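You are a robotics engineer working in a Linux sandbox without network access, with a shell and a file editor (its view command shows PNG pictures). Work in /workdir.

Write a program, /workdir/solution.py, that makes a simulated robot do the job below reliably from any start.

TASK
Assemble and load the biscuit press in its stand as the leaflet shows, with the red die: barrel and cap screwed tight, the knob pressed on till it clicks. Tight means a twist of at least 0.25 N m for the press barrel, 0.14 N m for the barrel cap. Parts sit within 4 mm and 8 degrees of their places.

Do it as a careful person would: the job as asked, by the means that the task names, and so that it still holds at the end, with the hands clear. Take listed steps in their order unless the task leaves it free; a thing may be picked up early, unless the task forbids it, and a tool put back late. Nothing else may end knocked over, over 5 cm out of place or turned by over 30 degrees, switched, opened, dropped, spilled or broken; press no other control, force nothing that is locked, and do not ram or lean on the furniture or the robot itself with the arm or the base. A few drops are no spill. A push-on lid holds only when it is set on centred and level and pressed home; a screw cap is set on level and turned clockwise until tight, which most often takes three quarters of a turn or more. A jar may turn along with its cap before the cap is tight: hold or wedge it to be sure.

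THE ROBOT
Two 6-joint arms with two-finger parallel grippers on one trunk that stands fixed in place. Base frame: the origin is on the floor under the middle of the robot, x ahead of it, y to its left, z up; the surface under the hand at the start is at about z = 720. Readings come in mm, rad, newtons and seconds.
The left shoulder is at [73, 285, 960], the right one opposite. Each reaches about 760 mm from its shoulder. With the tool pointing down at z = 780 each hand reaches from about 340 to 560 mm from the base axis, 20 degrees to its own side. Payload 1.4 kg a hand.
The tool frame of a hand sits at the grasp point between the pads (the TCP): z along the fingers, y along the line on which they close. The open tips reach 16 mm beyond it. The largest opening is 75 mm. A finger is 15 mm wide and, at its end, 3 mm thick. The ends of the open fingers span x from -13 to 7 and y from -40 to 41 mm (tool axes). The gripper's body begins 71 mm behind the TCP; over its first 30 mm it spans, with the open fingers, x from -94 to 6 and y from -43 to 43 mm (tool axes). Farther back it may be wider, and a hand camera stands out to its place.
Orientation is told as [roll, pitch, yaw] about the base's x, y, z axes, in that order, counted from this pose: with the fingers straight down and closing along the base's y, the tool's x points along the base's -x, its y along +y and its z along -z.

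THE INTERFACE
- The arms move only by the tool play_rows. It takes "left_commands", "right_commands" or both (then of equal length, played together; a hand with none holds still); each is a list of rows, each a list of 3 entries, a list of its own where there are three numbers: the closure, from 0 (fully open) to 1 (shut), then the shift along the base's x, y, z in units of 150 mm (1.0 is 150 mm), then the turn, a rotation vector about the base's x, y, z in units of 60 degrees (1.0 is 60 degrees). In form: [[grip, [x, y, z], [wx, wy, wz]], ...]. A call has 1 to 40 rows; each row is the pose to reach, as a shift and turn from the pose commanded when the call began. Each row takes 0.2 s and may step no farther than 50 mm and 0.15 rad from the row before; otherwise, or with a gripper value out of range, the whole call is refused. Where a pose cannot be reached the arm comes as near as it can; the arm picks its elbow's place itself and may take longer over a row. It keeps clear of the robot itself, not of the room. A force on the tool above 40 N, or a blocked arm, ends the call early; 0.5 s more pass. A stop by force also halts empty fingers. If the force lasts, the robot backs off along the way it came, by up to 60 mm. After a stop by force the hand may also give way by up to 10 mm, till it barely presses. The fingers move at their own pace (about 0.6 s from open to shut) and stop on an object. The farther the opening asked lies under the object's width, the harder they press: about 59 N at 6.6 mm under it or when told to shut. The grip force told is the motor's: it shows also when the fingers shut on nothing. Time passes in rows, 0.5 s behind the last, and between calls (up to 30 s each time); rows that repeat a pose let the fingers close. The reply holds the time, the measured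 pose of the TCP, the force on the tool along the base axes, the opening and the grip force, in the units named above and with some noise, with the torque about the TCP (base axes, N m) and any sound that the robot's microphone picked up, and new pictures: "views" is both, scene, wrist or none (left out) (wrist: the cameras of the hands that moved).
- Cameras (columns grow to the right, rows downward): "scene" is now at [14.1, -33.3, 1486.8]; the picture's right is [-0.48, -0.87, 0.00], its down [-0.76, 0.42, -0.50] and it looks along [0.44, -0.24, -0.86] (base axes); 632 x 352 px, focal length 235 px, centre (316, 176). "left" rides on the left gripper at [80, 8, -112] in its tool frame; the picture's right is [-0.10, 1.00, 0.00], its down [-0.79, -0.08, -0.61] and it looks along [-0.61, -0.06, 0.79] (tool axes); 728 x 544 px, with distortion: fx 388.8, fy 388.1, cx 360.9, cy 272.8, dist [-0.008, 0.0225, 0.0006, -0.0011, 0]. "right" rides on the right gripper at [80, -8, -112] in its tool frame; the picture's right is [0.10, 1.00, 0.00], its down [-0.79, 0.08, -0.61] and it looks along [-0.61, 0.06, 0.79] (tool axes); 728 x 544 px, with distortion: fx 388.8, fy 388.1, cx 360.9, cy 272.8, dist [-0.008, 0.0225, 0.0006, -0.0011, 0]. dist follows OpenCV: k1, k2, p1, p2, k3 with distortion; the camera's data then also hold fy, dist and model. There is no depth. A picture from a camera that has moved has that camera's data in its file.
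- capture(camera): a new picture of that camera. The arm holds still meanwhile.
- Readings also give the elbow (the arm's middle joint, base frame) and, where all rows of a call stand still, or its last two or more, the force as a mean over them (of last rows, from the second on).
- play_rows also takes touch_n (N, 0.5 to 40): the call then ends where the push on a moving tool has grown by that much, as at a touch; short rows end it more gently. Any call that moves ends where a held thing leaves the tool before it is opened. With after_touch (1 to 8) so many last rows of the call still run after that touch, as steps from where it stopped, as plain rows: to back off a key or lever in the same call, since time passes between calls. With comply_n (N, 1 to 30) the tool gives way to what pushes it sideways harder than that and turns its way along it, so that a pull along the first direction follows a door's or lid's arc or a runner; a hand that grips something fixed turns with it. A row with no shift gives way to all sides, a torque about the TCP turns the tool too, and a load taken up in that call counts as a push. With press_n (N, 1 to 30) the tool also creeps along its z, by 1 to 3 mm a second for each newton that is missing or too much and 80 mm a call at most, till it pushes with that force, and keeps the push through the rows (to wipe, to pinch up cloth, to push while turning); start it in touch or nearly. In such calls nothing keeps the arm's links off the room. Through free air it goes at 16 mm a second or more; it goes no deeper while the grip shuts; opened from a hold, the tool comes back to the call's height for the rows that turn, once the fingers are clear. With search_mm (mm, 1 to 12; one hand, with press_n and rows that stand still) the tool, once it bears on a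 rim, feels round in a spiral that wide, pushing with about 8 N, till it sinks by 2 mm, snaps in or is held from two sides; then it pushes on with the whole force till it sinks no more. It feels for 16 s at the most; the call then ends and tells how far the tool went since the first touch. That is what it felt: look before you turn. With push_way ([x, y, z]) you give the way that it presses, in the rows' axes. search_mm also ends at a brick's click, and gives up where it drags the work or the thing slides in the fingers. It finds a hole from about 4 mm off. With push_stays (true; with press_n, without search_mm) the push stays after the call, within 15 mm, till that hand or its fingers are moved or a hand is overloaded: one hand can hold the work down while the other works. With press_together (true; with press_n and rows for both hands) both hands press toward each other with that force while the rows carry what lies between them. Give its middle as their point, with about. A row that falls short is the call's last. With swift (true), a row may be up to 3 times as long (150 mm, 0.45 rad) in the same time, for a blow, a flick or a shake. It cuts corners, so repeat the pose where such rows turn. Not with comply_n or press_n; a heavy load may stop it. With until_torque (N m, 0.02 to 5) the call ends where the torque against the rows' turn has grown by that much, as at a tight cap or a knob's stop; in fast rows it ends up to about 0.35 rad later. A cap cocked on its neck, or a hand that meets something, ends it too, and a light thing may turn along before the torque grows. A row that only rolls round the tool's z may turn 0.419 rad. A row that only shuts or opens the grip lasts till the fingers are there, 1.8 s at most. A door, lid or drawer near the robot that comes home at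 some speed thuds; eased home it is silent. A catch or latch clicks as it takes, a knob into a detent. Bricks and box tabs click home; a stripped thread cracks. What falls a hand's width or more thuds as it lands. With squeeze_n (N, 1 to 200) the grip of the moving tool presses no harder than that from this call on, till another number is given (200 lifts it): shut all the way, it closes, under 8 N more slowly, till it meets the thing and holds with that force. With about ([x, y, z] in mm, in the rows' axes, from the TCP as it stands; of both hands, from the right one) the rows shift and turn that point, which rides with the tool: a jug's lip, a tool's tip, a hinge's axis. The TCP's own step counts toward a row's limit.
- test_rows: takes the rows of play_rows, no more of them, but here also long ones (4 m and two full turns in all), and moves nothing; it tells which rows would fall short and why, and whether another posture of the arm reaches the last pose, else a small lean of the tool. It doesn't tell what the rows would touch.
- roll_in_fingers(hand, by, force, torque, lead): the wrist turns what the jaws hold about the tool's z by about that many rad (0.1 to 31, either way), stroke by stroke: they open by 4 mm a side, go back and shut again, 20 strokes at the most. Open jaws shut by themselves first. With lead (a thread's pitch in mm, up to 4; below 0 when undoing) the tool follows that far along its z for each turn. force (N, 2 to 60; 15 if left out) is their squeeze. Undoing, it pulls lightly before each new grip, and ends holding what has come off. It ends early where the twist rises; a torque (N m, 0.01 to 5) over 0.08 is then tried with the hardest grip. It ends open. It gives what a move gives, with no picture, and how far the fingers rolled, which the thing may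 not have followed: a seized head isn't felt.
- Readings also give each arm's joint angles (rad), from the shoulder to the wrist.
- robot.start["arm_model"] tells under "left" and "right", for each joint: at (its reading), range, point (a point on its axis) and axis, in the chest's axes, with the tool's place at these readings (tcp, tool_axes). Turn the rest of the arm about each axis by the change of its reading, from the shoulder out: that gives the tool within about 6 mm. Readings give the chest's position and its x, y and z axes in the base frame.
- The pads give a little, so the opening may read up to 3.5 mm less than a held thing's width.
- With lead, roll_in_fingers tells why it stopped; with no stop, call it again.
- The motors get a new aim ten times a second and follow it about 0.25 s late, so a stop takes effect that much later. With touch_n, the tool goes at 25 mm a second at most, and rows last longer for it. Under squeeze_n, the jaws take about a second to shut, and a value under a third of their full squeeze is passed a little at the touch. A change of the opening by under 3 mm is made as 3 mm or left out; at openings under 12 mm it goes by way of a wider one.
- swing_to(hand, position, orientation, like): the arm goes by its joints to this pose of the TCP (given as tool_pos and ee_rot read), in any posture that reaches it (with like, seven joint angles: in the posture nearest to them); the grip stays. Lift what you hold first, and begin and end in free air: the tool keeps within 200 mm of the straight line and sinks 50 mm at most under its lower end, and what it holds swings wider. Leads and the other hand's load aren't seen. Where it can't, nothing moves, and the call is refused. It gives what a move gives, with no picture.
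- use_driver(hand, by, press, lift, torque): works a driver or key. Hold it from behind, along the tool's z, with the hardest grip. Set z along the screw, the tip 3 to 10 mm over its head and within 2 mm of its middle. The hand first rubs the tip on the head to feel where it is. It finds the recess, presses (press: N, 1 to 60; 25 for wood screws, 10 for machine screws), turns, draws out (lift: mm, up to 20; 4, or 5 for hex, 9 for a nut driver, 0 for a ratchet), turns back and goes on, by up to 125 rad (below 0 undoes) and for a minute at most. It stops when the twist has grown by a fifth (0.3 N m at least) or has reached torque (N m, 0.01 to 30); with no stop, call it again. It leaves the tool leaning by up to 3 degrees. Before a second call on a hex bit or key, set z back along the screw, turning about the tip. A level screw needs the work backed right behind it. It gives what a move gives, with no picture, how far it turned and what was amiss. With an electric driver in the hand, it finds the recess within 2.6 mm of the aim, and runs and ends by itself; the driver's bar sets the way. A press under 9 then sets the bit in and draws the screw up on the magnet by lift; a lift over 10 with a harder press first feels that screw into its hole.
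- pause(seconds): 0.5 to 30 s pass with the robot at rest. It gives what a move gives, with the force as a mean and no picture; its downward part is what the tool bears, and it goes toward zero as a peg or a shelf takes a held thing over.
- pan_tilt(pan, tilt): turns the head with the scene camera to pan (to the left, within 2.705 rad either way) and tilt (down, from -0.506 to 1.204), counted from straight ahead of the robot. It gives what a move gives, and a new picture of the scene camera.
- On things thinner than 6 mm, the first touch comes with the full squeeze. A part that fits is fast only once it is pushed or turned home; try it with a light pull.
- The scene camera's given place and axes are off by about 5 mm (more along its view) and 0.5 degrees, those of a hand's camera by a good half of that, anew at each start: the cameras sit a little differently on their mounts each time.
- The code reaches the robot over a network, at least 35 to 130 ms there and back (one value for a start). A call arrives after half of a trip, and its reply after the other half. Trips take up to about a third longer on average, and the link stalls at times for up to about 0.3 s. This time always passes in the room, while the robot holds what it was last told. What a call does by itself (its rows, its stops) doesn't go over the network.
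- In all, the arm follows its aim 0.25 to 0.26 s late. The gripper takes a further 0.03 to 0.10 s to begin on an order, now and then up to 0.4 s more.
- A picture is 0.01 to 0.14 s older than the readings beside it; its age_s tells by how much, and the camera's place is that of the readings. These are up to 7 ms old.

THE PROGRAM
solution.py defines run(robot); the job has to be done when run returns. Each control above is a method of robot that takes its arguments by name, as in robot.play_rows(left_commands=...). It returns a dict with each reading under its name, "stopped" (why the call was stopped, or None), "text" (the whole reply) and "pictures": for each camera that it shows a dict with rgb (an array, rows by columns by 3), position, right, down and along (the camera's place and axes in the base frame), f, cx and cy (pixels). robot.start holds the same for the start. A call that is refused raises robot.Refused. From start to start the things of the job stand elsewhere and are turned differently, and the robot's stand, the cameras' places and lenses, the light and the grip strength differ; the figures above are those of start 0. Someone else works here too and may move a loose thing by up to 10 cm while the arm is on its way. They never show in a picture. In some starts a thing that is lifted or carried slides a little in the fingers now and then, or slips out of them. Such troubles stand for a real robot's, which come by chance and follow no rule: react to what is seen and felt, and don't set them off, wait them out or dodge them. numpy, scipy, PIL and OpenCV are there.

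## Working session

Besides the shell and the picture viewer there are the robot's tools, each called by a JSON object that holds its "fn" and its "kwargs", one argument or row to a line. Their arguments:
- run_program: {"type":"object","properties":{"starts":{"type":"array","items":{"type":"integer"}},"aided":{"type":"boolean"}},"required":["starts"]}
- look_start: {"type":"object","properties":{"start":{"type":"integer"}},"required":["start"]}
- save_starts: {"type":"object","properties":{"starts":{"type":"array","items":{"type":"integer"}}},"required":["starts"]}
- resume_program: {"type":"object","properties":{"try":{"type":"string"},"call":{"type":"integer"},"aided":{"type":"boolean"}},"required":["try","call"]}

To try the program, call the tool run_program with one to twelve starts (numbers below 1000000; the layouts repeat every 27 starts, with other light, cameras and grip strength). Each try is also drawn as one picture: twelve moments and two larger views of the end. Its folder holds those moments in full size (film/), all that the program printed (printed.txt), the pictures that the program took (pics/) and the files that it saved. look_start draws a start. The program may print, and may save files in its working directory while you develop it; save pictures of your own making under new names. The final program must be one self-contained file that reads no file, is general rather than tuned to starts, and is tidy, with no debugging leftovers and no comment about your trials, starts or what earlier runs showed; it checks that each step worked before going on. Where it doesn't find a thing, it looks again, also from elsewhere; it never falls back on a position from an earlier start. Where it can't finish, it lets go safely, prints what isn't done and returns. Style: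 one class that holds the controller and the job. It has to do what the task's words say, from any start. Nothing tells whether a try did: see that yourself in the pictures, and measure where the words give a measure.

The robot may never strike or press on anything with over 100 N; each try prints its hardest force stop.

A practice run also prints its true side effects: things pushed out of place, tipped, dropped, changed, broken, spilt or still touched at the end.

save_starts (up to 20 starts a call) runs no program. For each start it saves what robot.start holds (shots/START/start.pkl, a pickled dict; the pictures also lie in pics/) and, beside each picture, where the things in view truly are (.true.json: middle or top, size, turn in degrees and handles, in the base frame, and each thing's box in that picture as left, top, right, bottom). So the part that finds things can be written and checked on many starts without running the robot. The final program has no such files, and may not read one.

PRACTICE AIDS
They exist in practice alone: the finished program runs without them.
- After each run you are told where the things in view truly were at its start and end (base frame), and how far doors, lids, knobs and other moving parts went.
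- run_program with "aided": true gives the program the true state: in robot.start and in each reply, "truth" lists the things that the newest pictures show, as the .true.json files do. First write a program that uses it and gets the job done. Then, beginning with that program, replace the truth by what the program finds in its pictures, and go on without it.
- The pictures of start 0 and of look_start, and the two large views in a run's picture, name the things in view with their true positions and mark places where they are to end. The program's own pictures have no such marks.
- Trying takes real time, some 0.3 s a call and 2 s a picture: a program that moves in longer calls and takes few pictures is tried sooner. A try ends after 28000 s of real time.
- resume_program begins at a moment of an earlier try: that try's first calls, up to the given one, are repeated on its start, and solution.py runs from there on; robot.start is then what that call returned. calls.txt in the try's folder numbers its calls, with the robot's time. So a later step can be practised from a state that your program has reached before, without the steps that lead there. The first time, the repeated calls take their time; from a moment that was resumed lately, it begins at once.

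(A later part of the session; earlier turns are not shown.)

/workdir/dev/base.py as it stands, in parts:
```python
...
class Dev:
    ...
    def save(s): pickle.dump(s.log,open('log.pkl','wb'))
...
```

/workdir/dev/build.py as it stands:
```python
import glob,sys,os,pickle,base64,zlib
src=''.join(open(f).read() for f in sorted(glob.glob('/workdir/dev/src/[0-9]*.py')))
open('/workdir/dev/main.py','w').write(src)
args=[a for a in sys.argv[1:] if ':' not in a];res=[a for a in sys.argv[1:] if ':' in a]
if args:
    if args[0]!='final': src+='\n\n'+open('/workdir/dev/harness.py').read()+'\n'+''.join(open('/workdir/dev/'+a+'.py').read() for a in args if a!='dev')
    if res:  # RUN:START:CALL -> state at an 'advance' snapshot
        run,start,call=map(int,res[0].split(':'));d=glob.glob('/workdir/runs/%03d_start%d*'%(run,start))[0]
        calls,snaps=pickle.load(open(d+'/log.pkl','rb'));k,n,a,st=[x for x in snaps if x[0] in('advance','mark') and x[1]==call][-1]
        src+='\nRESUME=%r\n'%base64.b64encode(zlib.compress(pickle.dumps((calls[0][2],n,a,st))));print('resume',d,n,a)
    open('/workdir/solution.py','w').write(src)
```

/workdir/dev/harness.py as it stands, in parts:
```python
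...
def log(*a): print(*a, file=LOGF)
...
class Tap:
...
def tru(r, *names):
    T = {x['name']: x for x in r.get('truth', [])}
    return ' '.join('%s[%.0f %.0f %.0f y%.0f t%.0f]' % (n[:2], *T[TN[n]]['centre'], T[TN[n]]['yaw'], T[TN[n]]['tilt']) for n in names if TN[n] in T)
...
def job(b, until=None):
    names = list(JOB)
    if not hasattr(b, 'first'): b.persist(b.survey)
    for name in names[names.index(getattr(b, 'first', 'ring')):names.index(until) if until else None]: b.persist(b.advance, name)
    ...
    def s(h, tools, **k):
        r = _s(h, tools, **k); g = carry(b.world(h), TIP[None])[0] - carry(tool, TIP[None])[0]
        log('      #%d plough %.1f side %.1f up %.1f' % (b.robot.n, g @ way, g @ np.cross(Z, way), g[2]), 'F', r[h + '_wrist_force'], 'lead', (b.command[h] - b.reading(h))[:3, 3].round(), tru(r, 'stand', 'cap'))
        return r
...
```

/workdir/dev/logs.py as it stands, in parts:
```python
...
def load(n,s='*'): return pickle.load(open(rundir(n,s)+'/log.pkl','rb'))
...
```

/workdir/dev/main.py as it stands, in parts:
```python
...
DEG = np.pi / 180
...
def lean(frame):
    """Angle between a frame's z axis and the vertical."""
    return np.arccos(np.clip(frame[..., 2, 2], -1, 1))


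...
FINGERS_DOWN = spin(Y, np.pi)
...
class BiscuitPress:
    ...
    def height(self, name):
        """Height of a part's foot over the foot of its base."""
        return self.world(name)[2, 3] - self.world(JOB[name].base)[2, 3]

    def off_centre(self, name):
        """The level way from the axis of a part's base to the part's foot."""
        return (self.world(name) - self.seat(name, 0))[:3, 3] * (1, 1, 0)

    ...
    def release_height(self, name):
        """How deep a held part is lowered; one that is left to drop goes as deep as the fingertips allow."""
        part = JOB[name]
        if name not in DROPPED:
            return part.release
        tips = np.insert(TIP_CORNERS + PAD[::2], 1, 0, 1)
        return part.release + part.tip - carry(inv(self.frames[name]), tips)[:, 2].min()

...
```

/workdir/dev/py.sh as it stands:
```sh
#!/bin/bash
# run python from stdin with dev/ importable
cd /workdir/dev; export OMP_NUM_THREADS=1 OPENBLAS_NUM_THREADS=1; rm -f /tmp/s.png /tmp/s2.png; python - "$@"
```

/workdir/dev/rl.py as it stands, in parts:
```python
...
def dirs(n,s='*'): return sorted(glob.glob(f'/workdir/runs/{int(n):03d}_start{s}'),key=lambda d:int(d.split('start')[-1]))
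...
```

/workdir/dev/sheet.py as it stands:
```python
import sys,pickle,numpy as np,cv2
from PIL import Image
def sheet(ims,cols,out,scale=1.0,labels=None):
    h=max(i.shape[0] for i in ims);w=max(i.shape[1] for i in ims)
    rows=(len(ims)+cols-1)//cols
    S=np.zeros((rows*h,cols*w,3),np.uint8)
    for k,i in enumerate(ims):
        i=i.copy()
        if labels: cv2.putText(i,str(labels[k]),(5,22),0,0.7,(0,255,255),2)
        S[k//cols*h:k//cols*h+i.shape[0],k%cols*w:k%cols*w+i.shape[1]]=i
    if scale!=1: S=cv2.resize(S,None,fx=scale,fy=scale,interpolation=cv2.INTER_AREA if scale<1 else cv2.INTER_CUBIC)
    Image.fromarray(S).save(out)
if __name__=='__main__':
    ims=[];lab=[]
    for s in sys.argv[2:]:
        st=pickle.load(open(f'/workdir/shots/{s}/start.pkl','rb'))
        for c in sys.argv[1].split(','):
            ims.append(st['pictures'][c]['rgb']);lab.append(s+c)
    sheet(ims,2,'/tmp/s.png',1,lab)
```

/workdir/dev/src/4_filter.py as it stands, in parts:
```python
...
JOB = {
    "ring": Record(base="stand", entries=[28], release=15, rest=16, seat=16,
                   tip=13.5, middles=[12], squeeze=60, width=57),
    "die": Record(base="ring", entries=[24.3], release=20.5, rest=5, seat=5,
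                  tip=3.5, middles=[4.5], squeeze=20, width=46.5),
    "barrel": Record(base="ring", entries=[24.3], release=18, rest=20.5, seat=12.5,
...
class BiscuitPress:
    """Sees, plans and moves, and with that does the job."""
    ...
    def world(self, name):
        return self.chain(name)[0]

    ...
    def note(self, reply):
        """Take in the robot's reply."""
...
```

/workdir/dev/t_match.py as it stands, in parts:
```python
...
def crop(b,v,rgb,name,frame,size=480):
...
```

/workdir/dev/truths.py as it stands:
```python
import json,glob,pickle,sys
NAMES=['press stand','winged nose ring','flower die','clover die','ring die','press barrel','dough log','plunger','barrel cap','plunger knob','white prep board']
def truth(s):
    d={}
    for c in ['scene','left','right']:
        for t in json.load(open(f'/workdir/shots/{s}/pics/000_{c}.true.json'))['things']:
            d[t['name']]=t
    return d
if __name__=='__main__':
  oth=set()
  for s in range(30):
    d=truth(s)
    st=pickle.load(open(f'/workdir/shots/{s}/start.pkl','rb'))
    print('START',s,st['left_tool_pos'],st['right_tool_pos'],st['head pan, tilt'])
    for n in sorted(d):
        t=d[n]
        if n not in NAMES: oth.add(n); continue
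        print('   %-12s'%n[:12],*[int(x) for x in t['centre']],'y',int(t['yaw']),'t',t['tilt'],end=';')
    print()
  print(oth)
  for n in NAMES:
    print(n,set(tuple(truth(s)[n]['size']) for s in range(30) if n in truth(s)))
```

{"fn": "run_program", "kwargs": {
  "starts": [110,76,56,65,66,70,78,57],
  "aided": true
}}

```text
start 110: the program ran to its end; ended at 1531 s after 678 calls; force stops 0; side effects: none; picture: runs/044_start110/film.png
truly, at the start (base frame, mm): press stand middle [557.0, 151.0, 744.0], turned -138.0 degrees; winged nose ring middle [249.0, 190.0, 742.0], turned 68.0 degrees; flower die middle [380.0, 189.0, 734.0], turned 40.0 degrees; dough log middle [375.0, 48.0, 765.0], turned -80.0 degrees; plunger middle [627.0, -139.0, 763.0], turned 151.0 degrees; press barrel middle [464.0, 227.0, 757.0], turned 127.0 degrees; barrel cap middle [539.0, -161.0, 739.0], turned -113.0 degrees; plunger knob middle [634.0, 89.0, 744.0], turned 116.0 degrees; white prep board middle [432.0, 138.0, 725.0], turned -49.0 degrees; clover die middle [262.0, 341.0, 734.0], turned -49.0 degrees; ring die middle [339.0, 375.0, 734.0], turned -49.0 degrees; biscuit press leaflet middle [612.0, 446.0, 1005.0], turned -46.0 degrees
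truly, at the end (base frame, mm): press stand middle [558.0, 150.0, 744.0], turned -139.0 degrees; winged nose ring middle [558.0, 150.0, 758.0], turned -139.0 degrees; plunger middle [558.0, 151.0, 862.0], turned -175.0 degrees; press barrel middle [558.0, 150.0, 809.0], turned -98.0 degrees; barrel cap middle [558.0, 150.0, 857.0], turned 71.0 degrees; plunger knob middle [558.0, 151.0, 898.0], turned 105.0 degrees; clover die middle [263.0, 341.0, 734.0], turned -49.0 degrees; ring die middle [339.0, 374.0, 734.0], turned -49.0 degrees; biscuit press leaflet middle [612.0, 446.0, 1005.0], turned -46.0 degrees; white prep board middle [432.0, 137.0, 725.0], turned -49.0 degrees
truly, parts that move: pasta roller crank turns from 0 (shut) to 360 (open) degrees: -0 at the start, -0 to -0 on the way, -0 at the end; pasta roller front roll turns from 0 (shut) to 360 (open) degrees: 0 at the start, 0 to 0 on the way, 0 at the end; cooking apple basket slides from 0 (shut) to 250 (open) mm: 0 at the start, 0 to 0 on the way, 0 at the end; pasta roller back roll turns from 0 (shut) to 360 (open) degrees: -0 at the start, -0 to -0 on the way, -0 at the end
Looking for the barrel again.
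Looking for the plunger again.
The press is assembled and loaded: the barrel stood 0.55 N m, the cap stood 0.51 N m, and the knob clicked.

start 76: the program ran to its end; ended at 1670 s after 690 calls; force stops 0; side effects: none; picture: runs/044_start76/film.png
truly, at the start (base frame, mm): press stand middle [501.0, 74.0, 744.0], turned 120.0 degrees; winged nose ring middle [306.0, 123.0, 742.0], turned 126.0 degrees; flower die middle [363.0, 32.0, 734.0], turned 167.0 degrees; dough log middle [438.0, -51.0, 765.0], turned -60.0 degrees; plunger middle [549.0, -164.0, 763.0], turned -26.0 degrees; press barrel middle [590.0, -26.0, 757.0], turned 126.0 degrees; barrel cap middle [636.0, 149.0, 739.0], turned 132.0 degrees; plunger knob middle [754.0, -128.0, 744.0], turned -98.0 degrees; clover die middle [319.0, 283.0, 734.0], turned -47.0 degrees; white prep board middle [497.0, 87.0, 725.0], turned -47.0 degrees; ring die middle [394.0, 320.0, 734.0], turned -47.0 degrees; green prep board middle [537.0, 113.0, 590.0], turned -45.0 degrees
truly, at the end (base frame, mm): press stand middle [501.0, 74.0, 744.0], turned 119.0 degrees; winged nose ring middle [501.0, 74.0, 758.0], turned 118.0 degrees; plunger middle [501.0, 74.0, 862.0], turned -55.0 degrees; press barrel middle [501.0, 74.0, 809.0], turned 87.0 degrees; barrel cap middle [501.0, 74.0, 857.0], turned -78.0 degrees; plunger knob middle [501.0, 74.0, 898.0], turned 172.0 degrees; clover die middle [319.0, 283.0, 734.0], turned -47.0 degrees; ring die middle [394.0, 320.0, 734.0], turned -47.0 degrees; biscuit press leaflet middle [665.0, 429.0, 1006.0], turned -47.0 degrees; white prep board middle [497.0, 87.0, 725.0], turned -47.0 degrees
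truly, parts that move: pasta roller crank turns from 0 (shut) to 360 (open) degrees: -0 at the start, -0 to -0 on the way, -0 at the end; cooking apple basket slides from 0 (shut) to 250 (open) mm: 0 at the start, 0 to 0 on the way, 0 at the end
Looking for the barrel again.
Recovering from a stop: stopped in row 9 (right hand): the held thing left the tool; the commanded pose is now the measured one.
Looking for the barrel again.
Looking for the barrel again.
Looking for the barrel again.
Looking for the barrel again.
The press is assembled and loaded: the barrel stood 0.51 N m, the cap stood 0.43 N m, and the knob clicked.

start 56: the program ran to its end; ended at 1243 s after 524 calls; force stops 0; side effects: none; picture: runs/044_start56/film.png
truly, at the start (base frame, mm): press stand middle [557.0, 151.0, 744.0], turned -138.0 degrees; winged nose ring middle [249.0, 190.0, 742.0], turned 68.0 degrees; flower die middle [380.0, 189.0, 734.0], turned 40.0 degrees; dough log middle [375.0, 48.0, 765.0], turned -80.0 degrees; plunger middle [627.0, -139.0, 763.0], turned 151.0 degrees; press barrel middle [464.0, 227.0, 757.0], turned 127.0 degrees; barrel cap middle [539.0, -161.0, 739.0], turned -113.0 degrees; plunger knob middle [634.0, 89.0, 744.0], turned 116.0 degrees; white prep board middle [432.0, 138.0, 725.0], turned -49.0 degrees; clover die middle [262.0, 341.0, 734.0], turned -49.0 degrees; ring die middle [339.0, 375.0, 734.0], turned -49.0 degrees; biscuit press leaflet middle [612.0, 446.0, 1005.0], turned -46.0 degrees
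truly, at the end (base frame, mm): press stand middle [558.0, 150.0, 744.0], turned -139.0 degrees; winged nose ring middle [558.0, 150.0, 758.0], turned -139.0 degrees; plunger middle [558.0, 150.0, 862.0], turned 155.0 degrees; press barrel middle [558.0, 150.0, 809.0], turned -98.0 degrees; barrel cap middle [558.0, 150.0, 857.0], turned 91.0 degrees; plunger knob middle [558.0, 150.0, 898.0], turned 67.0 degrees; clover die middle [262.0, 341.0, 734.0], turned -49.0 degrees; ring die middle [339.0, 374.0, 734.0], turned -49.0 degrees; biscuit press leaflet middle [612.0, 446.0, 1005.0], turned -46.0 degrees; white prep board middle [432.0, 137.0, 725.0], turned -49.0 degrees
truly, parts that move: pasta roller crank turns from 0 (shut) to 360 (open) degrees: -0 at the start, -0 to -0 on the way, -0 at the end; pasta roller front roll turns from 0 (shut) to 360 (open) degrees: 0 at the start, 0 to 0 on the way, 0 at the end; cooking apple basket slides from 0 (shut) to 250 (open) mm: 0 at the start, 0 to 0 on the way, 0 at the end; pasta roller back roll turns from 0 (shut) to 360 (open) degrees: -0 at the start, -0 to -0 on the way, -0 at the end
Looking for the barrel again.
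The press is assembled and loaded: the barrel stood 0.69 N m, the cap stood 0.41 N m, and the knob clicked.

start 65: the program ran to its end; ended at 1067 s after 471 calls; force stops 0; side effects: none; picture: runs/044_start65/film.png
truly, at the start (base frame, mm): press stand middle [434.0, -26.0, 744.0], turned -161.0 degrees; winged nose ring middle [318.0, 323.0, 742.0], turned 132.0 degrees; flower die middle [279.0, 29.0, 734.0], turned 56.0 degrees; dough log middle [500.0, -364.0, 765.0], turned -54.0 degrees; plunger middle [484.0, -289.0, 763.0], turned -20.0 degrees; press barrel middle [386.0, 134.0, 757.0], turned 134.0 degrees; barrel cap middle [474.0, -198.0, 739.0], turned 142.0 degrees; plunger knob middle [288.0, -158.0, 744.0], turned 78.0 degrees; white prep board middle [401.0, -8.0, 725.0], turned -94.0 degrees; sugared doughnut middle [378.0, -569.0, 888.0]; clover die middle [425.0, 256.0, 734.0], turned -94.0 degrees; ring die middle [503.0, 225.0, 734.0], turned -94.0 degrees; sugared doughnut middle [470.0, -571.0, 888.0]; pasta roller crank middle [703.0, -245.0, 928.0], turned to -0.0 degrees (shut 0.0, open 360.0); doughnut tray middle [425.0, -630.0, 878.0], turned -90.0 degrees; cooking apple middle [321.0, -524.0, 666.0], turned -8.0 degrees
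truly, at the end (base frame, mm): press stand middle [434.0, -26.0, 744.0], turned -161.0 degrees; winged nose ring middle [434.0, -26.0, 758.0], turned 18.0 degrees; plunger middle [434.0, -26.0, 862.0], turned 62.0 degrees; press barrel middle [434.0, -26.0, 809.0], turned -120.0 degrees; barrel cap middle [434.0, -26.0, 857.0], turned 33.0 degrees; plunger knob middle [434.0, -26.0, 898.0], turned 59.0 degrees; sugared doughnut middle [378.0, -569.0, 888.0]; doughnut tray middle [425.0, -630.0, 878.0], turned -90.0 degrees; clover die middle [426.0, 256.0, 734.0], turned -94.0 degrees; sugared doughnut middle [380.0, -688.0, 888.0]; cooking apple middle [321.0, -524.0, 666.0], turned -8.0 degrees; ring die middle [503.0, 225.0, 734.0], turned -94.0 degrees; sugared doughnut middle [471.0, -688.0, 888.0]; cooking apple middle [435.0, -517.0, 666.0], turned 2.0 degrees; cooking apple middle [329.0, -617.0, 666.0], turned -29.0 degrees; cooking apple basket middle [409.0, -618.0, 669.0], slid to 0.0 (shut 0.0, open 250.0)
truly, parts that move: pasta roller crank turns from 0 (shut) to 360 (open) degrees: -0 at the start, -0 to -0 on the way, -0 at the end; cooking apple basket slides from 0 (shut) to 250 (open) mm: 0 at the start, 0 to 0 on the way, 0 at the end
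Looking for the barrel again.
Looking for the knob again.
The press is assembled and loaded: the barrel stood 0.80 N m, the cap stood 0.52 N m, and the knob clicked.

start 66: the program ran to its end; ended at 1068 s after 475 calls; force stops 0; side effects: none; picture: runs/044_start66/film.png
truly, at the start (base frame, mm): press stand middle [383.0, -109.0, 744.0], turned -89.0 degrees; winged nose ring middle [266.0, 12.0, 742.0], turned 5.0 degrees; flower die middle [362.0, 80.0, 734.0], turned -53.0 degrees; dough log middle [510.0, -156.0, 765.0], turned -78.0 degrees; plunger middle [325.0, -340.0, 763.0], turned -13.0 degrees; press barrel middle [524.0, -35.0, 757.0], turned 115.0 degrees; barrel cap middle [553.0, -269.0, 737.0], turned 163.0 degrees; plunger knob middle [265.0, -132.0, 744.0], turned -14.0 degrees; white prep board middle [403.0, -109.0, 725.0], turned -89.0 degrees; clover die middle [406.0, 156.0, 734.0], turned -89.0 degrees; ring die middle [486.0, 132.0, 734.0], turned -89.0 degrees; pasta roller crank middle [753.0, -345.0, 928.0], turned to -0.0 degrees (shut 0.0, open 360.0); cooking apple middle [371.0, -624.0, 666.0], turned -8.0 degrees
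truly, at the end (base frame, mm): press stand middle [383.0, -109.0, 744.0], turned -90.0 degrees; winged nose ring middle [383.0, -109.0, 758.0], turned 89.0 degrees; plunger middle [384.0, -109.0, 862.0], turned -75.0 degrees; press barrel middle [383.0, -109.0, 809.0], turned -141.0 degrees; barrel cap middle [383.0, -109.0, 857.0], turned 10.0 degrees; plunger knob middle [384.0, -109.0, 898.0], turned -58.0 degrees; sugared doughnut middle [428.0, -669.0, 888.0]; clover die middle [406.0, 156.0, 734.0], turned -89.0 degrees; sugared doughnut middle [520.0, -671.0, 888.0]; white prep board middle [403.0, -109.0, 725.0], turned -89.0 degrees; ring die middle [486.0, 132.0, 734.0], turned -89.0 degrees; doughnut tray middle [475.0, -730.0, 878.0], turned -90.0 degrees; cooking apple middle [371.0, -624.0, 666.0], turned -8.0 degrees
truly, parts that move: pasta roller crank turns from 0 (shut) to 360 (open) degrees: -0 at the start, -0 to -0 on the way, -0 at the end; cooking apple basket slides from 0 (shut) to 250 (open) mm: 0 at the start, 0 to 0 on the way, 0 at the end
Looking for the plunger again.
The press is assembled and loaded: the barrel stood 0.80 N m, the cap stood 0.39 N m, and the knob clicked.

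start 70: the program ran to its end; ended at 1246 s after 589 calls; force stops 0; side effects: none; picture: runs/044_start70/film.png
truly, at the start (base frame, mm): press stand middle [564.0, -151.0, 744.0], turned 136.0 degrees; winged nose ring middle [442.0, 33.0, 742.0], turned 4.0 degrees; flower die middle [364.0, -44.0, 734.0], turned -99.0 degrees; dough log middle [515.0, -432.0, 765.0], turned 8.0 degrees; plunger middle [386.0, -184.0, 763.0], turned -64.0 degrees; press barrel middle [561.0, 18.0, 757.0], turned -69.0 degrees; barrel cap middle [595.0, -307.0, 737.0], turned -47.0 degrees; plunger knob middle [386.0, -388.0, 744.0], turned 38.0 degrees; white prep board middle [454.0, -96.0, 725.0], turned -92.0 degrees; clover die middle [470.0, 168.0, 734.0], turned -92.0 degrees; ring die middle [549.0, 140.0, 734.0], turned -92.0 degrees; pasta roller crank middle [803.0, -345.0, 928.0], turned to -0.0 degrees (shut 0.0, open 360.0); cooking apple middle [421.0, -624.0, 666.0], turned -8.0 degrees
truly, at the end (base frame, mm): press stand middle [565.0, -151.0, 744.0], turned 136.0 degrees; winged nose ring middle [564.0, -151.0, 758.0], turned -44.0 degrees; plunger middle [564.0, -151.0, 862.0], turned -71.0 degrees; press barrel middle [564.0, -151.0, 809.0], turned -140.0 degrees; barrel cap middle [564.0, -151.0, 857.0], turned 149.0 degrees; plunger knob middle [564.0, -151.0, 898.0], turned 25.0 degrees; sugared doughnut middle [478.0, -669.0, 888.0]; clover die middle [470.0, 168.0, 734.0], turned -92.0 degrees; white prep board middle [454.0, -96.0, 725.0], turned -92.0 degrees; sugared doughnut middle [570.0, -671.0, 888.0]
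truly, parts that move: pasta roller crank turns from 0 (shut) to 360 (open) degrees: -0 at the start, -0 to -0 on the way, -0 at the end; cooking apple basket slides from 0 (shut) to 250 (open) mm: 0 at the start, 0 to 0 on the way, 0 at the end; pasta roller front roll turns from 0 (shut) to 360 (open) degrees: 0 at the start, 0 to 0 on the way, 0 at the end; pasta roller back roll turns from 0 (shut) to 360 (open) degrees: -0 at the start, -0 to -0 on the way, -0 at the end
The press is assembled and loaded: the barrel stood 0.59 N m, the cap stood 0.48 N m, and the knob clicked.

start 78: the program ran to its end; ended at 1140 s after 492 calls; force stops 0; side effects: none; picture: runs/044_start78/film.png
truly, at the start (base frame, mm): press stand middle [461.0, -52.0, 744.0], turned -68.0 degrees; winged nose ring middle [573.0, 132.0, 742.0], turned -153.0 degrees; flower die middle [357.0, 80.0, 734.0], turned -84.0 degrees; dough log middle [582.0, -136.0, 765.0], turned -123.0 degrees; plunger middle [520.0, -284.0, 763.0], turned -118.0 degrees; press barrel middle [339.0, 304.0, 757.0], turned -83.0 degrees; barrel cap middle [337.0, -270.0, 739.0], turned -73.0 degrees; plunger knob middle [328.0, -124.0, 744.0], turned 170.0 degrees; white prep board middle [471.0, 39.0, 725.0], turned -91.0 degrees; sugared doughnut middle [478.0, -519.0, 888.0]; clover die middle [482.0, 304.0, 734.0], turned -91.0 degrees; sugared doughnut middle [570.0, -521.0, 888.0]; doughnut tray middle [525.0, -580.0, 878.0], turned -90.0 degrees; ring die middle [561.0, 277.0, 734.0], turned -91.0 degrees; cooking apple middle [421.0, -474.0, 666.0], turned -8.0 degrees
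truly, at the end (base frame, mm): press stand middle [461.0, -52.0, 744.0], turned -68.0 degrees; winged nose ring middle [461.0, -51.0, 758.0], turned 111.0 degrees; plunger middle [461.0, -52.0, 862.0], turned -42.0 degrees; press barrel middle [461.0, -51.0, 809.0], turned 120.0 degrees; barrel cap middle [461.0, -51.0, 857.0], turned -139.0 degrees; plunger knob middle [461.0, -52.0, 898.0], turned -110.0 degrees; sugared doughnut middle [478.0, -519.0, 888.0]; clover die middle [482.0, 304.0, 734.0], turned -91.0 degrees; sugared doughnut middle [570.0, -521.0, 888.0]; doughnut tray middle [525.0, -580.0, 878.0], turned -90.0 degrees; sugared doughnut middle [480.0, -638.0, 888.0]; cooking apple middle [421.0, -474.0, 666.0], turned -8.0 degrees; ring die middle [562.0, 277.0, 734.0], turned -91.0 degrees; sugared doughnut middle [571.0, -638.0, 888.0]; cooking apple middle [429.0, -567.0, 666.0], turned -29.0 degrees; cooking apple middle [535.0, -467.0, 666.0], turned 2.0 degrees
truly, parts that move: pasta roller crank turns from 0 (shut) to 360 (open) degrees: -0 at the start, -0 to -0 on the way, -0 at the end; cooking apple basket slides from 0 (shut) to 250 (open) mm: 0 at the start, 0 to 0 on the way, 0 at the end
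The press is assembled and loaded: the barrel stood 0.56 N m, the cap stood 0.59 N m, and the knob clicked.

start 57: the program ran to its end; ended at 1051 s after 461 calls; force stops 0; side effects: none; picture: runs/044_start57/film.png
truly, at the start (base frame, mm): press stand middle [419.0, -108.0, 744.0], turned -92.0 degrees; winged nose ring middle [374.0, 34.0, 742.0], turned -125.0 degrees; flower die middle [345.0, 208.0, 734.0], turned 113.0 degrees; dough log middle [429.0, -336.0, 765.0], turned -103.0 degrees; plunger middle [348.0, -222.0, 763.0], turned -124.0 degrees; press barrel middle [532.0, -6.0, 757.0], turned 60.0 degrees; barrel cap middle [525.0, -241.0, 739.0], turned 9.0 degrees; plunger knob middle [551.0, -126.0, 744.0], turned -156.0 degrees; clover die middle [452.0, 156.0, 734.0], turned -92.0 degrees; white prep board middle [439.0, -109.0, 725.0], turned -92.0 degrees; ring die middle [531.0, 129.0, 734.0], turned -92.0 degrees; biscuit press leaflet middle [766.0, -27.0, 1005.0], turned -88.0 degrees; pasta roller crank middle [753.0, -345.0, 928.0], turned to -0.0 degrees (shut 0.0, open 360.0)
truly, at the end (base frame, mm): press stand middle [420.0, -108.0, 744.0], turned -92.0 degrees; winged nose ring middle [420.0, -108.0, 758.0], turned -93.0 degrees; plunger middle [419.0, -109.0, 862.0], turned -97.0 degrees; press barrel middle [420.0, -108.0, 809.0], turned 38.0 degrees; barrel cap middle [420.0, -108.0, 857.0], turned -119.0 degrees; plunger knob middle [419.0, -109.0, 898.0], turned -123.0 degrees; sugared doughnut middle [428.0, -669.0, 888.0]; clover die middle [452.0, 156.0, 734.0], turned -92.0 degrees; sugared doughnut middle [520.0, -671.0, 888.0]; white prep board middle [439.0, -109.0, 725.0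], turned -92.0 degrees; doughnut tray middle [475.0, -730.0, 878.0], turned -90.0 degrees; cooking apple middle [371.0, -624.0, 666.0], turned -8.0 degrees; ring die middle [531.0, 129.0, 734.0], turned -92.0 degrees
truly, parts that move: pasta roller crank turns from 0 (shut) to 360 (open) degrees: -0 at the start, -0 to -0 on the way, -0 at the end
Looking for the ring again.
Looking for the barrel again.
The press is assembled and loaded: the barrel stood 0.60 N m, the cap stood 0.48 N m, and the knob clicked.
```

```bash
cd /workdir; for s in 110 76 56 65 66 70 78 57; do echo "== $s"; grep -E "enter|rub|STOP|in_place die" runs/044_start$s/out.txt | sed -E 's/ t[0-9]+ / /' | cut -c1-150 | awk '{printf "%s\n",$0}' | grep -E "rub|STOP|False|in_place die|enter (left|right) (die|ring)"; done
```

```text
== 110
   #53 rub ring x3 28.8 -> 24.6 (25.8) st[557 151 744 y-138 t0] ri[558 151 766 y-138 t1]
#53 enter left ring 3.14 28 -> True 62.5s
   #57 rub ring x3 24.5 -> 24.2 (20.0) st[557 151 744 y-138 t0] ri[558 151 766 y-139 t1]
#87 enter left die 5.24 24.30 -> True 23.0s
   in_place die True xy [ 0.1 -0. ] h 5.1 lean 0.2 st[557 151 744 y-138 t0] di[559 150 754 y79 t0]
== 76
   #56 rub ring x3 27.7 -> 27.3 (25.8) st[501 74 744 y120 t0] ri[501 72 770 y120 t1]
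   #69 rub ring x1 27.4 -> 23.1 (25.8) st[501 74 744 y120 t0] ri[501 74 765 y120 t1]
#69 enter left ring 0.00 28 -> True 109.5s
#115 enter left die 1.83 24.30 -> True 13.6s
   in_place die True xy [-0.1  0.1] h 4.4 lean 0.4 st[501 74 744 y120 t0] di[501 75 754 y-166 t0]
   #133 STOP stopped in row 9 (right hand): the held thing left the tool; the commanded pose is now the measured one | follow < travel < set_down < fe
== 56
#47 enter left ring 0.00 28 -> True 14.7s
#72 enter left die 2.09 24.30 -> True 12.1s
   in_place die True xy [-0.2 -0.2] h 4.0 lean 0.2 st[557 151 744 y-138 t0] di[557 150 754 y61 t0]
== 65
#49 enter left ring 3.14 28 -> True 19.5s
#76 enter right die 3.14 24.30 -> True 12.3s
   in_place die True xy [ 0.3 -0.5] h 4.5 lean 0.3 st[434 -26 744 y-161 t0] di[435 -26 754 y56 t0]
== 66
#72 enter right ring 0.00 28 -> True 23.6s
   #75 rub ring x2 23.3 -> 16.4 (20.0) st[383 -109 744 y-89 t0] ri[383 -109 759 y90 t1]
#102 enter right die 5.24 24.30 -> True 7.0s
   in_place die True xy [ 0.3 -0.5] h 4.9 lean 0.3 st[383 -109 744 y-89 t0] di[384 -109 754 y-131 t0]
== 70
   #77 rub ring x3 28.1 -> 28.2 (25.8) st[564 -151 744 y136 t0] ri[567 -148 770 y-42 t1]
   #89 rub ring x1 28.1 -> 24.9 (25.8) st[564 -151 744 y136 t0] ri[564 -151 766 y-43 t1]
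#89 enter right ring 3.14 28 -> True 99.6s
   #93 rub ring x3 25.1 -> 24.0 (20.0) st[564 -151 744 y136 t0] ri[564 -151 766 y-43 t0]
#119 enter right die 4.19 24.30 -> True 11.7s
   in_place die True xy [ 0.4 -0.7] h 5.2 lean 0.1 st[564 -151 744 y136 t0] di[565 -151 754 y-40 t0]
== 78
   #75 rub ring x1 28.3 -> 24.0 (25.8) st[461 -52 744 y-68 t0] ri[461 -53 766 y112 t1]
#75 enter left ring 0.00 28 -> True 44.3s
   #79 rub ring x3 23.6 -> 24.4 (20.0) st[461 -52 744 y-68 t0] ri[461 -53 766 y112 t1]
#105 enter right die 4.97 24.30 -> True 14.0s
   in_place die True xy [-0.3 -0.3] h 2.6 lean 0.5 st[461 -52 744 y-68 t0] di[459 -52 754 y-90 t0]
== 57
#53 enter right ring 0.00 28 -> True 5.7s
   #57 rub ring x3 23.3 -> 17.0 (20.0) st[420 -108 744 y-92 t0] ri[420 -108 759 y-91 t1]
#85 enter left die 4.19 24.30 -> True 5.3s
   in_place die True xy [-0.1  0. ] h 4.4 lean 0.4 st[420 -108 744 y-92 t0] di[420 -108 754 y94 t0]
```

```bash
cd /workdir; sed -n 308,324p runs/036_start110/calls.txt | tr '\n' ';'; cat > solution.py <<'E'
import pickle
def run(robot):
    r = robot.capture(camera="left")
    pickle.dump(r, open("cap.pkl", "wb"))
    print(r["left_gripper_width"], r["left_wrist_force"], [(t["name"], t["centre"], t["tilt"]) for t in r["truth"] if t["name"] in ("flower die", "winged nose ring", "press stand")])
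E
```

```text
308 705.9 s play_rows;309 706.6 s play_rows;310 709.2 s play_rows;311 711.6 s play_rows;312 713.1 s play_rows;313 714.1 s play_rows;314 714.8 s play_rows;315 717.4 s play_rows;316 719.8 s play_rows;317 722.1 s play_rows;318 724.5 s play_rows;319 726.0 s play_rows;320 726.8 s play_rows;321 727.5 s play_rows;322 728.9 s play_rows;323 730.9 s play_rows;324 731.6 s play_rows;
```

{"fn": "resume_program", "kwargs": {
  "try": "036_start110",
  "call": 320,
  "aided": true
}}

```text
start 110: the program crashed; ended at 727 s after 1 calls; force stops 0; side effects: press flower is still touched; picture: runs/045_start110/film.png
truly, at the start (base frame, mm): press stand middle [557.0, 151.0, 744.0], turned -138.0 degrees; winged nose ring middle [249.0, 190.0, 742.0], turned 68.0 degrees; flower die middle [380.0, 189.0, 734.0], turned 40.0 degrees; dough log middle [375.0, 48.0, 765.0], turned -80.0 degrees; plunger middle [627.0, -139.0, 763.0], turned 151.0 degrees; press barrel middle [464.0, 227.0, 757.0], turned 127.0 degrees; barrel cap middle [539.0, -161.0, 739.0], turned -113.0 degrees; plunger knob middle [634.0, 89.0, 744.0], turned 116.0 degrees; white prep board middle [432.0, 138.0, 725.0], turned -49.0 degrees; clover die middle [262.0, 341.0, 734.0], turned -49.0 degrees; ring die middle [339.0, 375.0, 734.0], turned -49.0 degrees; biscuit press leaflet middle [612.0, 446.0, 1005.0], turned -46.0 degrees
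truly, at the end (base frame, mm): press stand middle [557.0, 151.0, 744.0], turned -138.0 degrees; winged nose ring middle [557.0, 151.0, 758.0], turned -139.0 degrees; flower die middle [559.0, 150.0, 773.0], turned 55.0 degrees; dough log middle [375.0, 48.0, 765.0], turned -80.0 degrees; plunger middle [627.0, -139.0, 763.0], turned 151.0 degrees; press barrel middle [491.0, 250.0, 757.0], turned 39.0 degrees; barrel cap middle [539.0, -161.0, 739.0], turned -113.0 degrees; plunger knob middle [634.0, 89.0, 744.0], turned 116.0 degrees; white prep board middle [432.0, 138.0, 725.0], turned -49.0 degrees; green prep board middle [467.0, 184.0, 590.0], turned -45.0 degrees; ring die middle [339.0, 375.0, 734.0], turned -49.0 degrees; pasta roller crank middle [847.0, 218.0, 928.0], turned to -0.0 degrees (shut 0.0, open 360.0); biscuit press leaflet middle [612.0, 446.0, 1005.0], turned -46.0 degrees; clover die middle [262.0, 341.0, 734.0], turned -49.0 degrees; cooking apple middle [850.0, -164.0, 666.0], turned 47.0 degrees
truly, parts that move: pasta roller crank turns from 0 (shut) to 360 (open) degrees: -0 at the start, -0 to -0 on the way, -0 at the end
Traceback (most recent call last):
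  File "solution.py", line 5, in run
    print(r["left_gripper_width"], r["left_wrist_force"], [(t["name"], t["centre"], t["tilt"]) for t in r["truth"] if t["name"] in ("flower die", "winged nose ring", "press stand")])
          ~^^^^^^^^^^^^^^^^^^^^^^
KeyError: 'left_gripper_width'
```

```bash
cd /workdir; python dev/build.py final; cd dev; ./py.sh <<'E'
import pickle,numpy as np
from PIL import Image
r=pickle.load(open('/workdir/runs/045_start110/cap.pkl','rb'))
print([(t['name'],t['centre'],t['tilt']) for t in r['truth'] if t['name'] in ('flower die','winged nose ring','press stand')])
im=r['pictures']['left']['rgb'][::-1,::-1]
Image.fromarray(np.ascontiguousarray(im)).crop((200,60,560,360)).resize((1080,900),Image.LANCZOS).save('/tmp/s.png')
E
```

```text
[('press stand', [557.0, 151.0, 744.0], 0), ('winged nose ring', [557.0, 151.0, 758.0], 0), ('flower die', [559.0, 150.0, 773.0], 1)]
```

View /tmp/s.png

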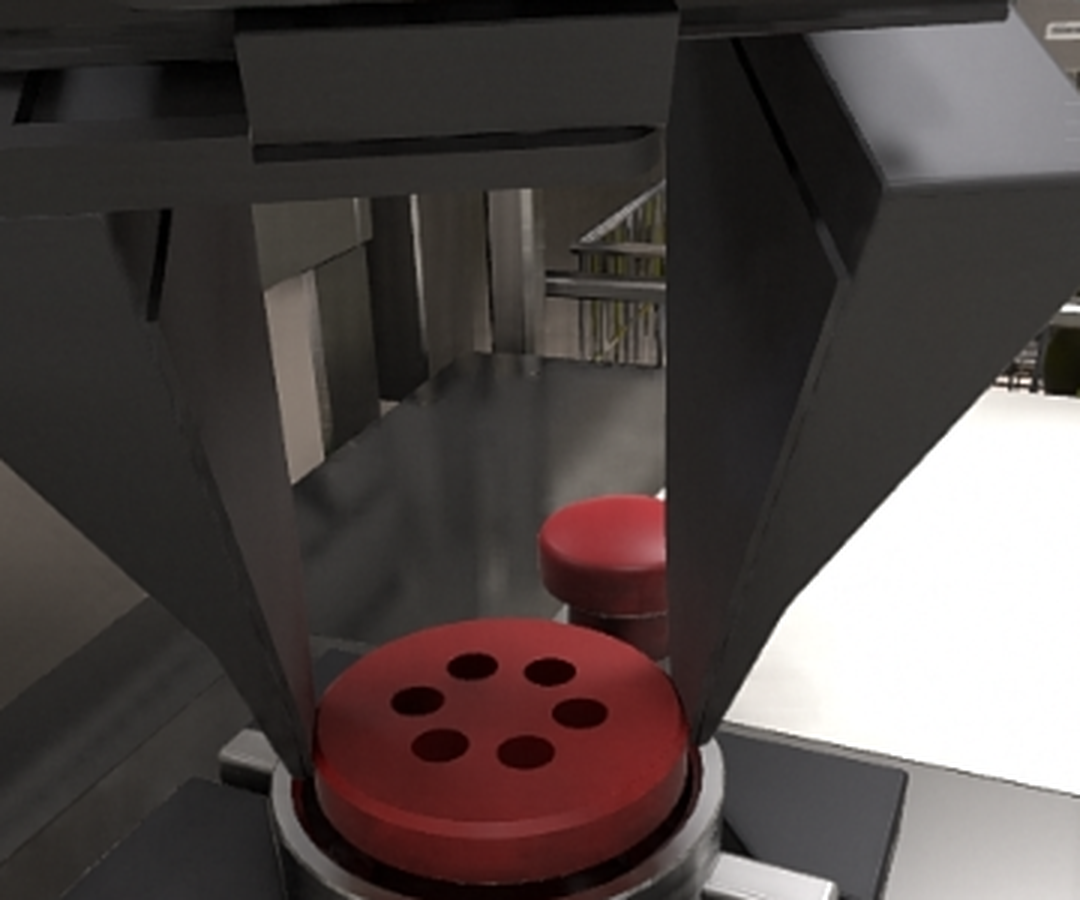

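```bash
cd /workdir; cd dev; ./py.sh <<'E'
from rl import *
import re
for n in (30,32,33,34,44):
  for d in dirs(n):
    try: txt=open(d+'/out.txt').read();calls,snaps=pickle.load(open(d+'/log.pkl','rb'))
    except Exception as e: continue
    for m in re.finditer(r'#(\d+) t\d+ enter (\w+) die \S+ \S+ -> (\w+)',txt):
        c=int(m[1]);hand=m[2]
        k,n0,a,st=[x for x in snaps if x[0]=='studied' and x[1]<=c][-1]
        b=BiscuitPress.__new__(BiscuitPress);b.__dict__.update(copy.deepcopy(st));b.reply=calls[n0][2]
        for i in range(n0+1,c+1):
            if 'left_tool_pos' in calls[i][2]: b.note(calls[i][2])
        T={x['name']:x for x in calls[c][2].get('truth',[])}
        rel=b.release_height('die');depth=min(5,24.3-rel+1)
        tr=np.array(T['flower die']['centre'])-T['winged nose ring']['centre']+(0,0,8) if 'flower die' in T and 'winged nose ring' in T else None
        print(n,d.split('start')[-1].rjust(3),m[3],'calls',c-n0,'rel %.1f thr %.1f h %.1f'%(rel,24.3-.45*depth,b.height('die')),'off',b.off_centre('die')[:2],'true',tr,'Fz',calls[c][2][hand+'_wrist_force'][2],'eye',(inv(b.world('die'))@b.world((hand,'camera')))[2,3].round())
E
```

```text
30   2 True calls 4 rel 21.4 thr 22.6 h 22.2 off [ 1.5 -0.1] true [ 0. -1. 23.] Fz 2.1 eye 95.0
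30   3 True calls 3 rel 20.6 thr 22.2 h 21.5 off [0.7 0.6] true [ 1.  1. 22.] Fz 1.1 eye 93.0
30  11 True calls 5 rel 22.4 thr 23.0 h 22.9 off [-0.4 -0.1] true [-1. -1. 23.] Fz 2.5 eye 121.0
30  12 True calls 2 rel 19.5 thr 22.1 h 19.6 off [-1. -1.] true [-1. -1. 20.] Fz 2.3 eye 125.0
30  16 True calls 5 rel 20.9 thr 22.3 h 21.7 off [0.6 0.2] true [ 2.  0. 21.] Fz 1.5 eye 90.0
30  24 True calls 6 rel 22.3 thr 22.9 h 22.5 off [-0.2 -0.1] true [-1.  2. 23.] Fz -0.2 eye 105.0
30  25 True calls 6 rel 21.3 thr 22.5 h 22.3 off [-1.3 -1.9] true [ 1.  0. 21.] Fz -2.3 eye 41.0
30  52 True calls 5 rel 19.5 thr 22.1 h 19.9 off [-1.2  0.6] true [ 1.  0. 20.] Fz 1.1 eye 52.0
32  58 True calls 6 rel 23.5 thr 23.5 h 23.3 off [-0.7  2. ] true [ 2.  5. 24.] Fz 1.3 eye 72.0
32  59 True calls 4 rel 21.2 thr 22.5 h 20.8 off [-1.3  1.1] true [ 0.  0. 21.] Fz 2.5 eye 124.0
32  62 True calls 5 rel 20.8 thr 22.3 h 21.8 off [-0.3 -0.5] true [ 1.  1. 23.] Fz 0.0 eye 146.0
32  64 True calls 5 rel 20.9 thr 22.3 h 20.5 off [-0.4  0.2] true [-1. -1. 22.] Fz 0.4 eye 118.0
32  67 True calls 5 rel 21.2 thr 22.5 h 21.8 off [-0.  -0.8] true [ 0.  0. 22.] Fz 1.9 eye 115.0
32  77 True calls 3 rel 20.9 thr 22.3 h 21.6 off [-0.  -0.7] true [ 0. -2. 22.] Fz 0.7 eye 78.0
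32  80 True calls 2 rel 19.4 thr 22.1 h 19.8 off [0.1 0.2] true [ 1.  0. 20.] Fz 0.4 eye 78.0
33  54 True calls 3 rel 21.0 thr 22.4 h 21.8 off [ 0.4 -0.4] true [ 1. -1. 22.] Fz 1.7 eye 109.0
33  55 True calls 2 rel 21.0 thr 22.4 h 21.1 off [-1.   0.6] true [ 0.  1. 22.] Fz 1.2 eye 120.0
33  60 True calls 5 rel 21.1 thr 22.4 h 21.1 off [0.2 0.2] true [ 1.  1. 21.] Fz 1.1 eye 60.0
33  61 True calls 5 rel 20.7 thr 22.2 h 21.8 off [1.1 0.4] true [ 1. -1. 22.] Fz 0.0 eye 77.0
33  63 True calls 5 rel 20.7 thr 22.2 h 22.0 off [-0.1  0.1] true [ 0.  0. 22.] Fz 0.6 eye 123.0
33  68 True calls 5 rel 22.2 thr 22.9 h 22.6 off [ 0.7 -0.4] true [ 1.  0. 23.] Fz 1.3 eye 120.0
33  76 True calls 3 rel 19.1 thr 22.1 h 19.5 off [-0.2  0.1] true [-1.  0. 21.] Fz -0.5 eye 118.0
33  79 True calls 5 rel 22.6 thr 23.1 h 23.0 off [-1.   0.7] true [ 0.  0. 23.] Fz -0.1 eye 46.0
34  60 True calls 5 rel 21.3 thr 22.5 h 22.4 off [-0.2  0. ] true [ 1. -1. 22.] Fz -0.3 eye 60.0
34  63 True calls 5 rel 20.7 thr 22.2 h 22.1 off [-0.4 -0.1] true [ 0.  0. 23.] Fz 0.8 eye 123.0
34  69 True calls 5 rel 21.9 thr 22.8 h 22.3 off [ 3.4 -0. ] true [ 2.  1. 25.] Fz 0.2 eye 149.0
34  71 True calls 5 rel 20.7 thr 22.2 h 21.0 off [-0.6 -0.7] true [ 0.  0. 22.] Fz 0.8 eye 110.0
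34  72 True calls 5 rel 19.4 thr 22.1 h 20.7 off [-1.1 -0.2] true [-1. -1. 21.] Fz 0.1 eye 70.0
34  73 True calls 4 rel 20.3 thr 22.1 h 20.9 off [-0.2 -0.6] true [ 0.  0. 21.] Fz 2.2 eye 123.0
34  74 True calls 5 rel 21.4 thr 22.5 h 21.4 off [ 0.8 -0.4] true [ 2.  0. 22.] Fz 0.8 eye 75.0
34  75 True calls 5 rel 20.6 thr 22.2 h 21.5 off [-0.  -0.1] true [ 0.  0. 22.] Fz 2.0 eye 90.0
34  76 True calls 5 rel 20.7 thr 22.2 h 21.2 off [-0.5  0.3] true [ 0.  1. 22.] Fz 1.7 eye 117.0
44  56 True calls 5 rel 20.6 thr 22.2 h 21.1 off [-1.   0.9] true [-1. -1. 21.] Fz 1.0 eye 95.0
44  57 True calls 2 rel 20.3 thr 22.1 h 20.7 off [ 0.3 -0.6] true [ 0. -1. 22.] Fz 2.6 eye 97.0
44  65 True calls 5 rel 21.5 thr 22.6 h 22.1 off [0.2 0.4] true [ 2.  0. 22.] Fz 1.9 eye 117.0
44  66 True calls 3 rel 21.1 thr 22.4 h 21.6 off [ 1.  -0.2] true [ 1.  0. 22.] Fz 1.3 eye 121.0
44  70 True calls 5 rel 20.1 thr 22.1 h 21.0 off [ 0.4 -0.4] true [ 1.  0. 21.] Fz -1.0 eye 97.0
44  76 True calls 5 rel 20.3 thr 22.1 h 20.6 off [0.9 0.2] true [-1. -2. 22.] Fz 1.2 eye 117.0
44  78 True calls 5 rel 18.5 thr 22.1 h 18.9 off [-1.3 -1.2] true [-2.  0. 19.] Fz -0.6 eye 120.0
44 110 True calls 4 rel 20.3 thr 22.1 h 21.3 off [0.1 0.3] true [-1. -2. 22.] Fz 1.5 eye 92.0
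```

```bash
cd /workdir/dev; cat > x_die.py <<'E'

JOB['die'].tip, JOB['die'].release = 5.5, 18.5
_take = BiscuitPress.take
def take(b, hand, name, frame):
    w = b.reply[hand + '_gripper_width']; _take(b, hand, name, frame)
    if name == 'die': log('TAKE w', w, b.reply[hand + '_gripper_width'], 'rel %.1f' % b.release_height('die'), 'tilt %.0f' % (lean(b.world(hand) @ FINGERS_DOWN) / DEG), tru(b.reply, 'die'))
BiscuitPress.take = take
_release = BiscuitPress.release
def release(b, hand, name):
    if name == 'die': log('RELEASE w', b.reply[hand + '_gripper_width'], 'rel %.1f h %.1f' % (b.release_height('die'), b.height('die')), b.off_centre('die'), tru(b.reply, 'ring', 'die'))
    _release(b, hand, name)
BiscuitPress.release = release
def body(b):
    job(b, 'barrel'); print('done')
E
cd ..; python dev/build.py x_die
```

```text
(no output)
```

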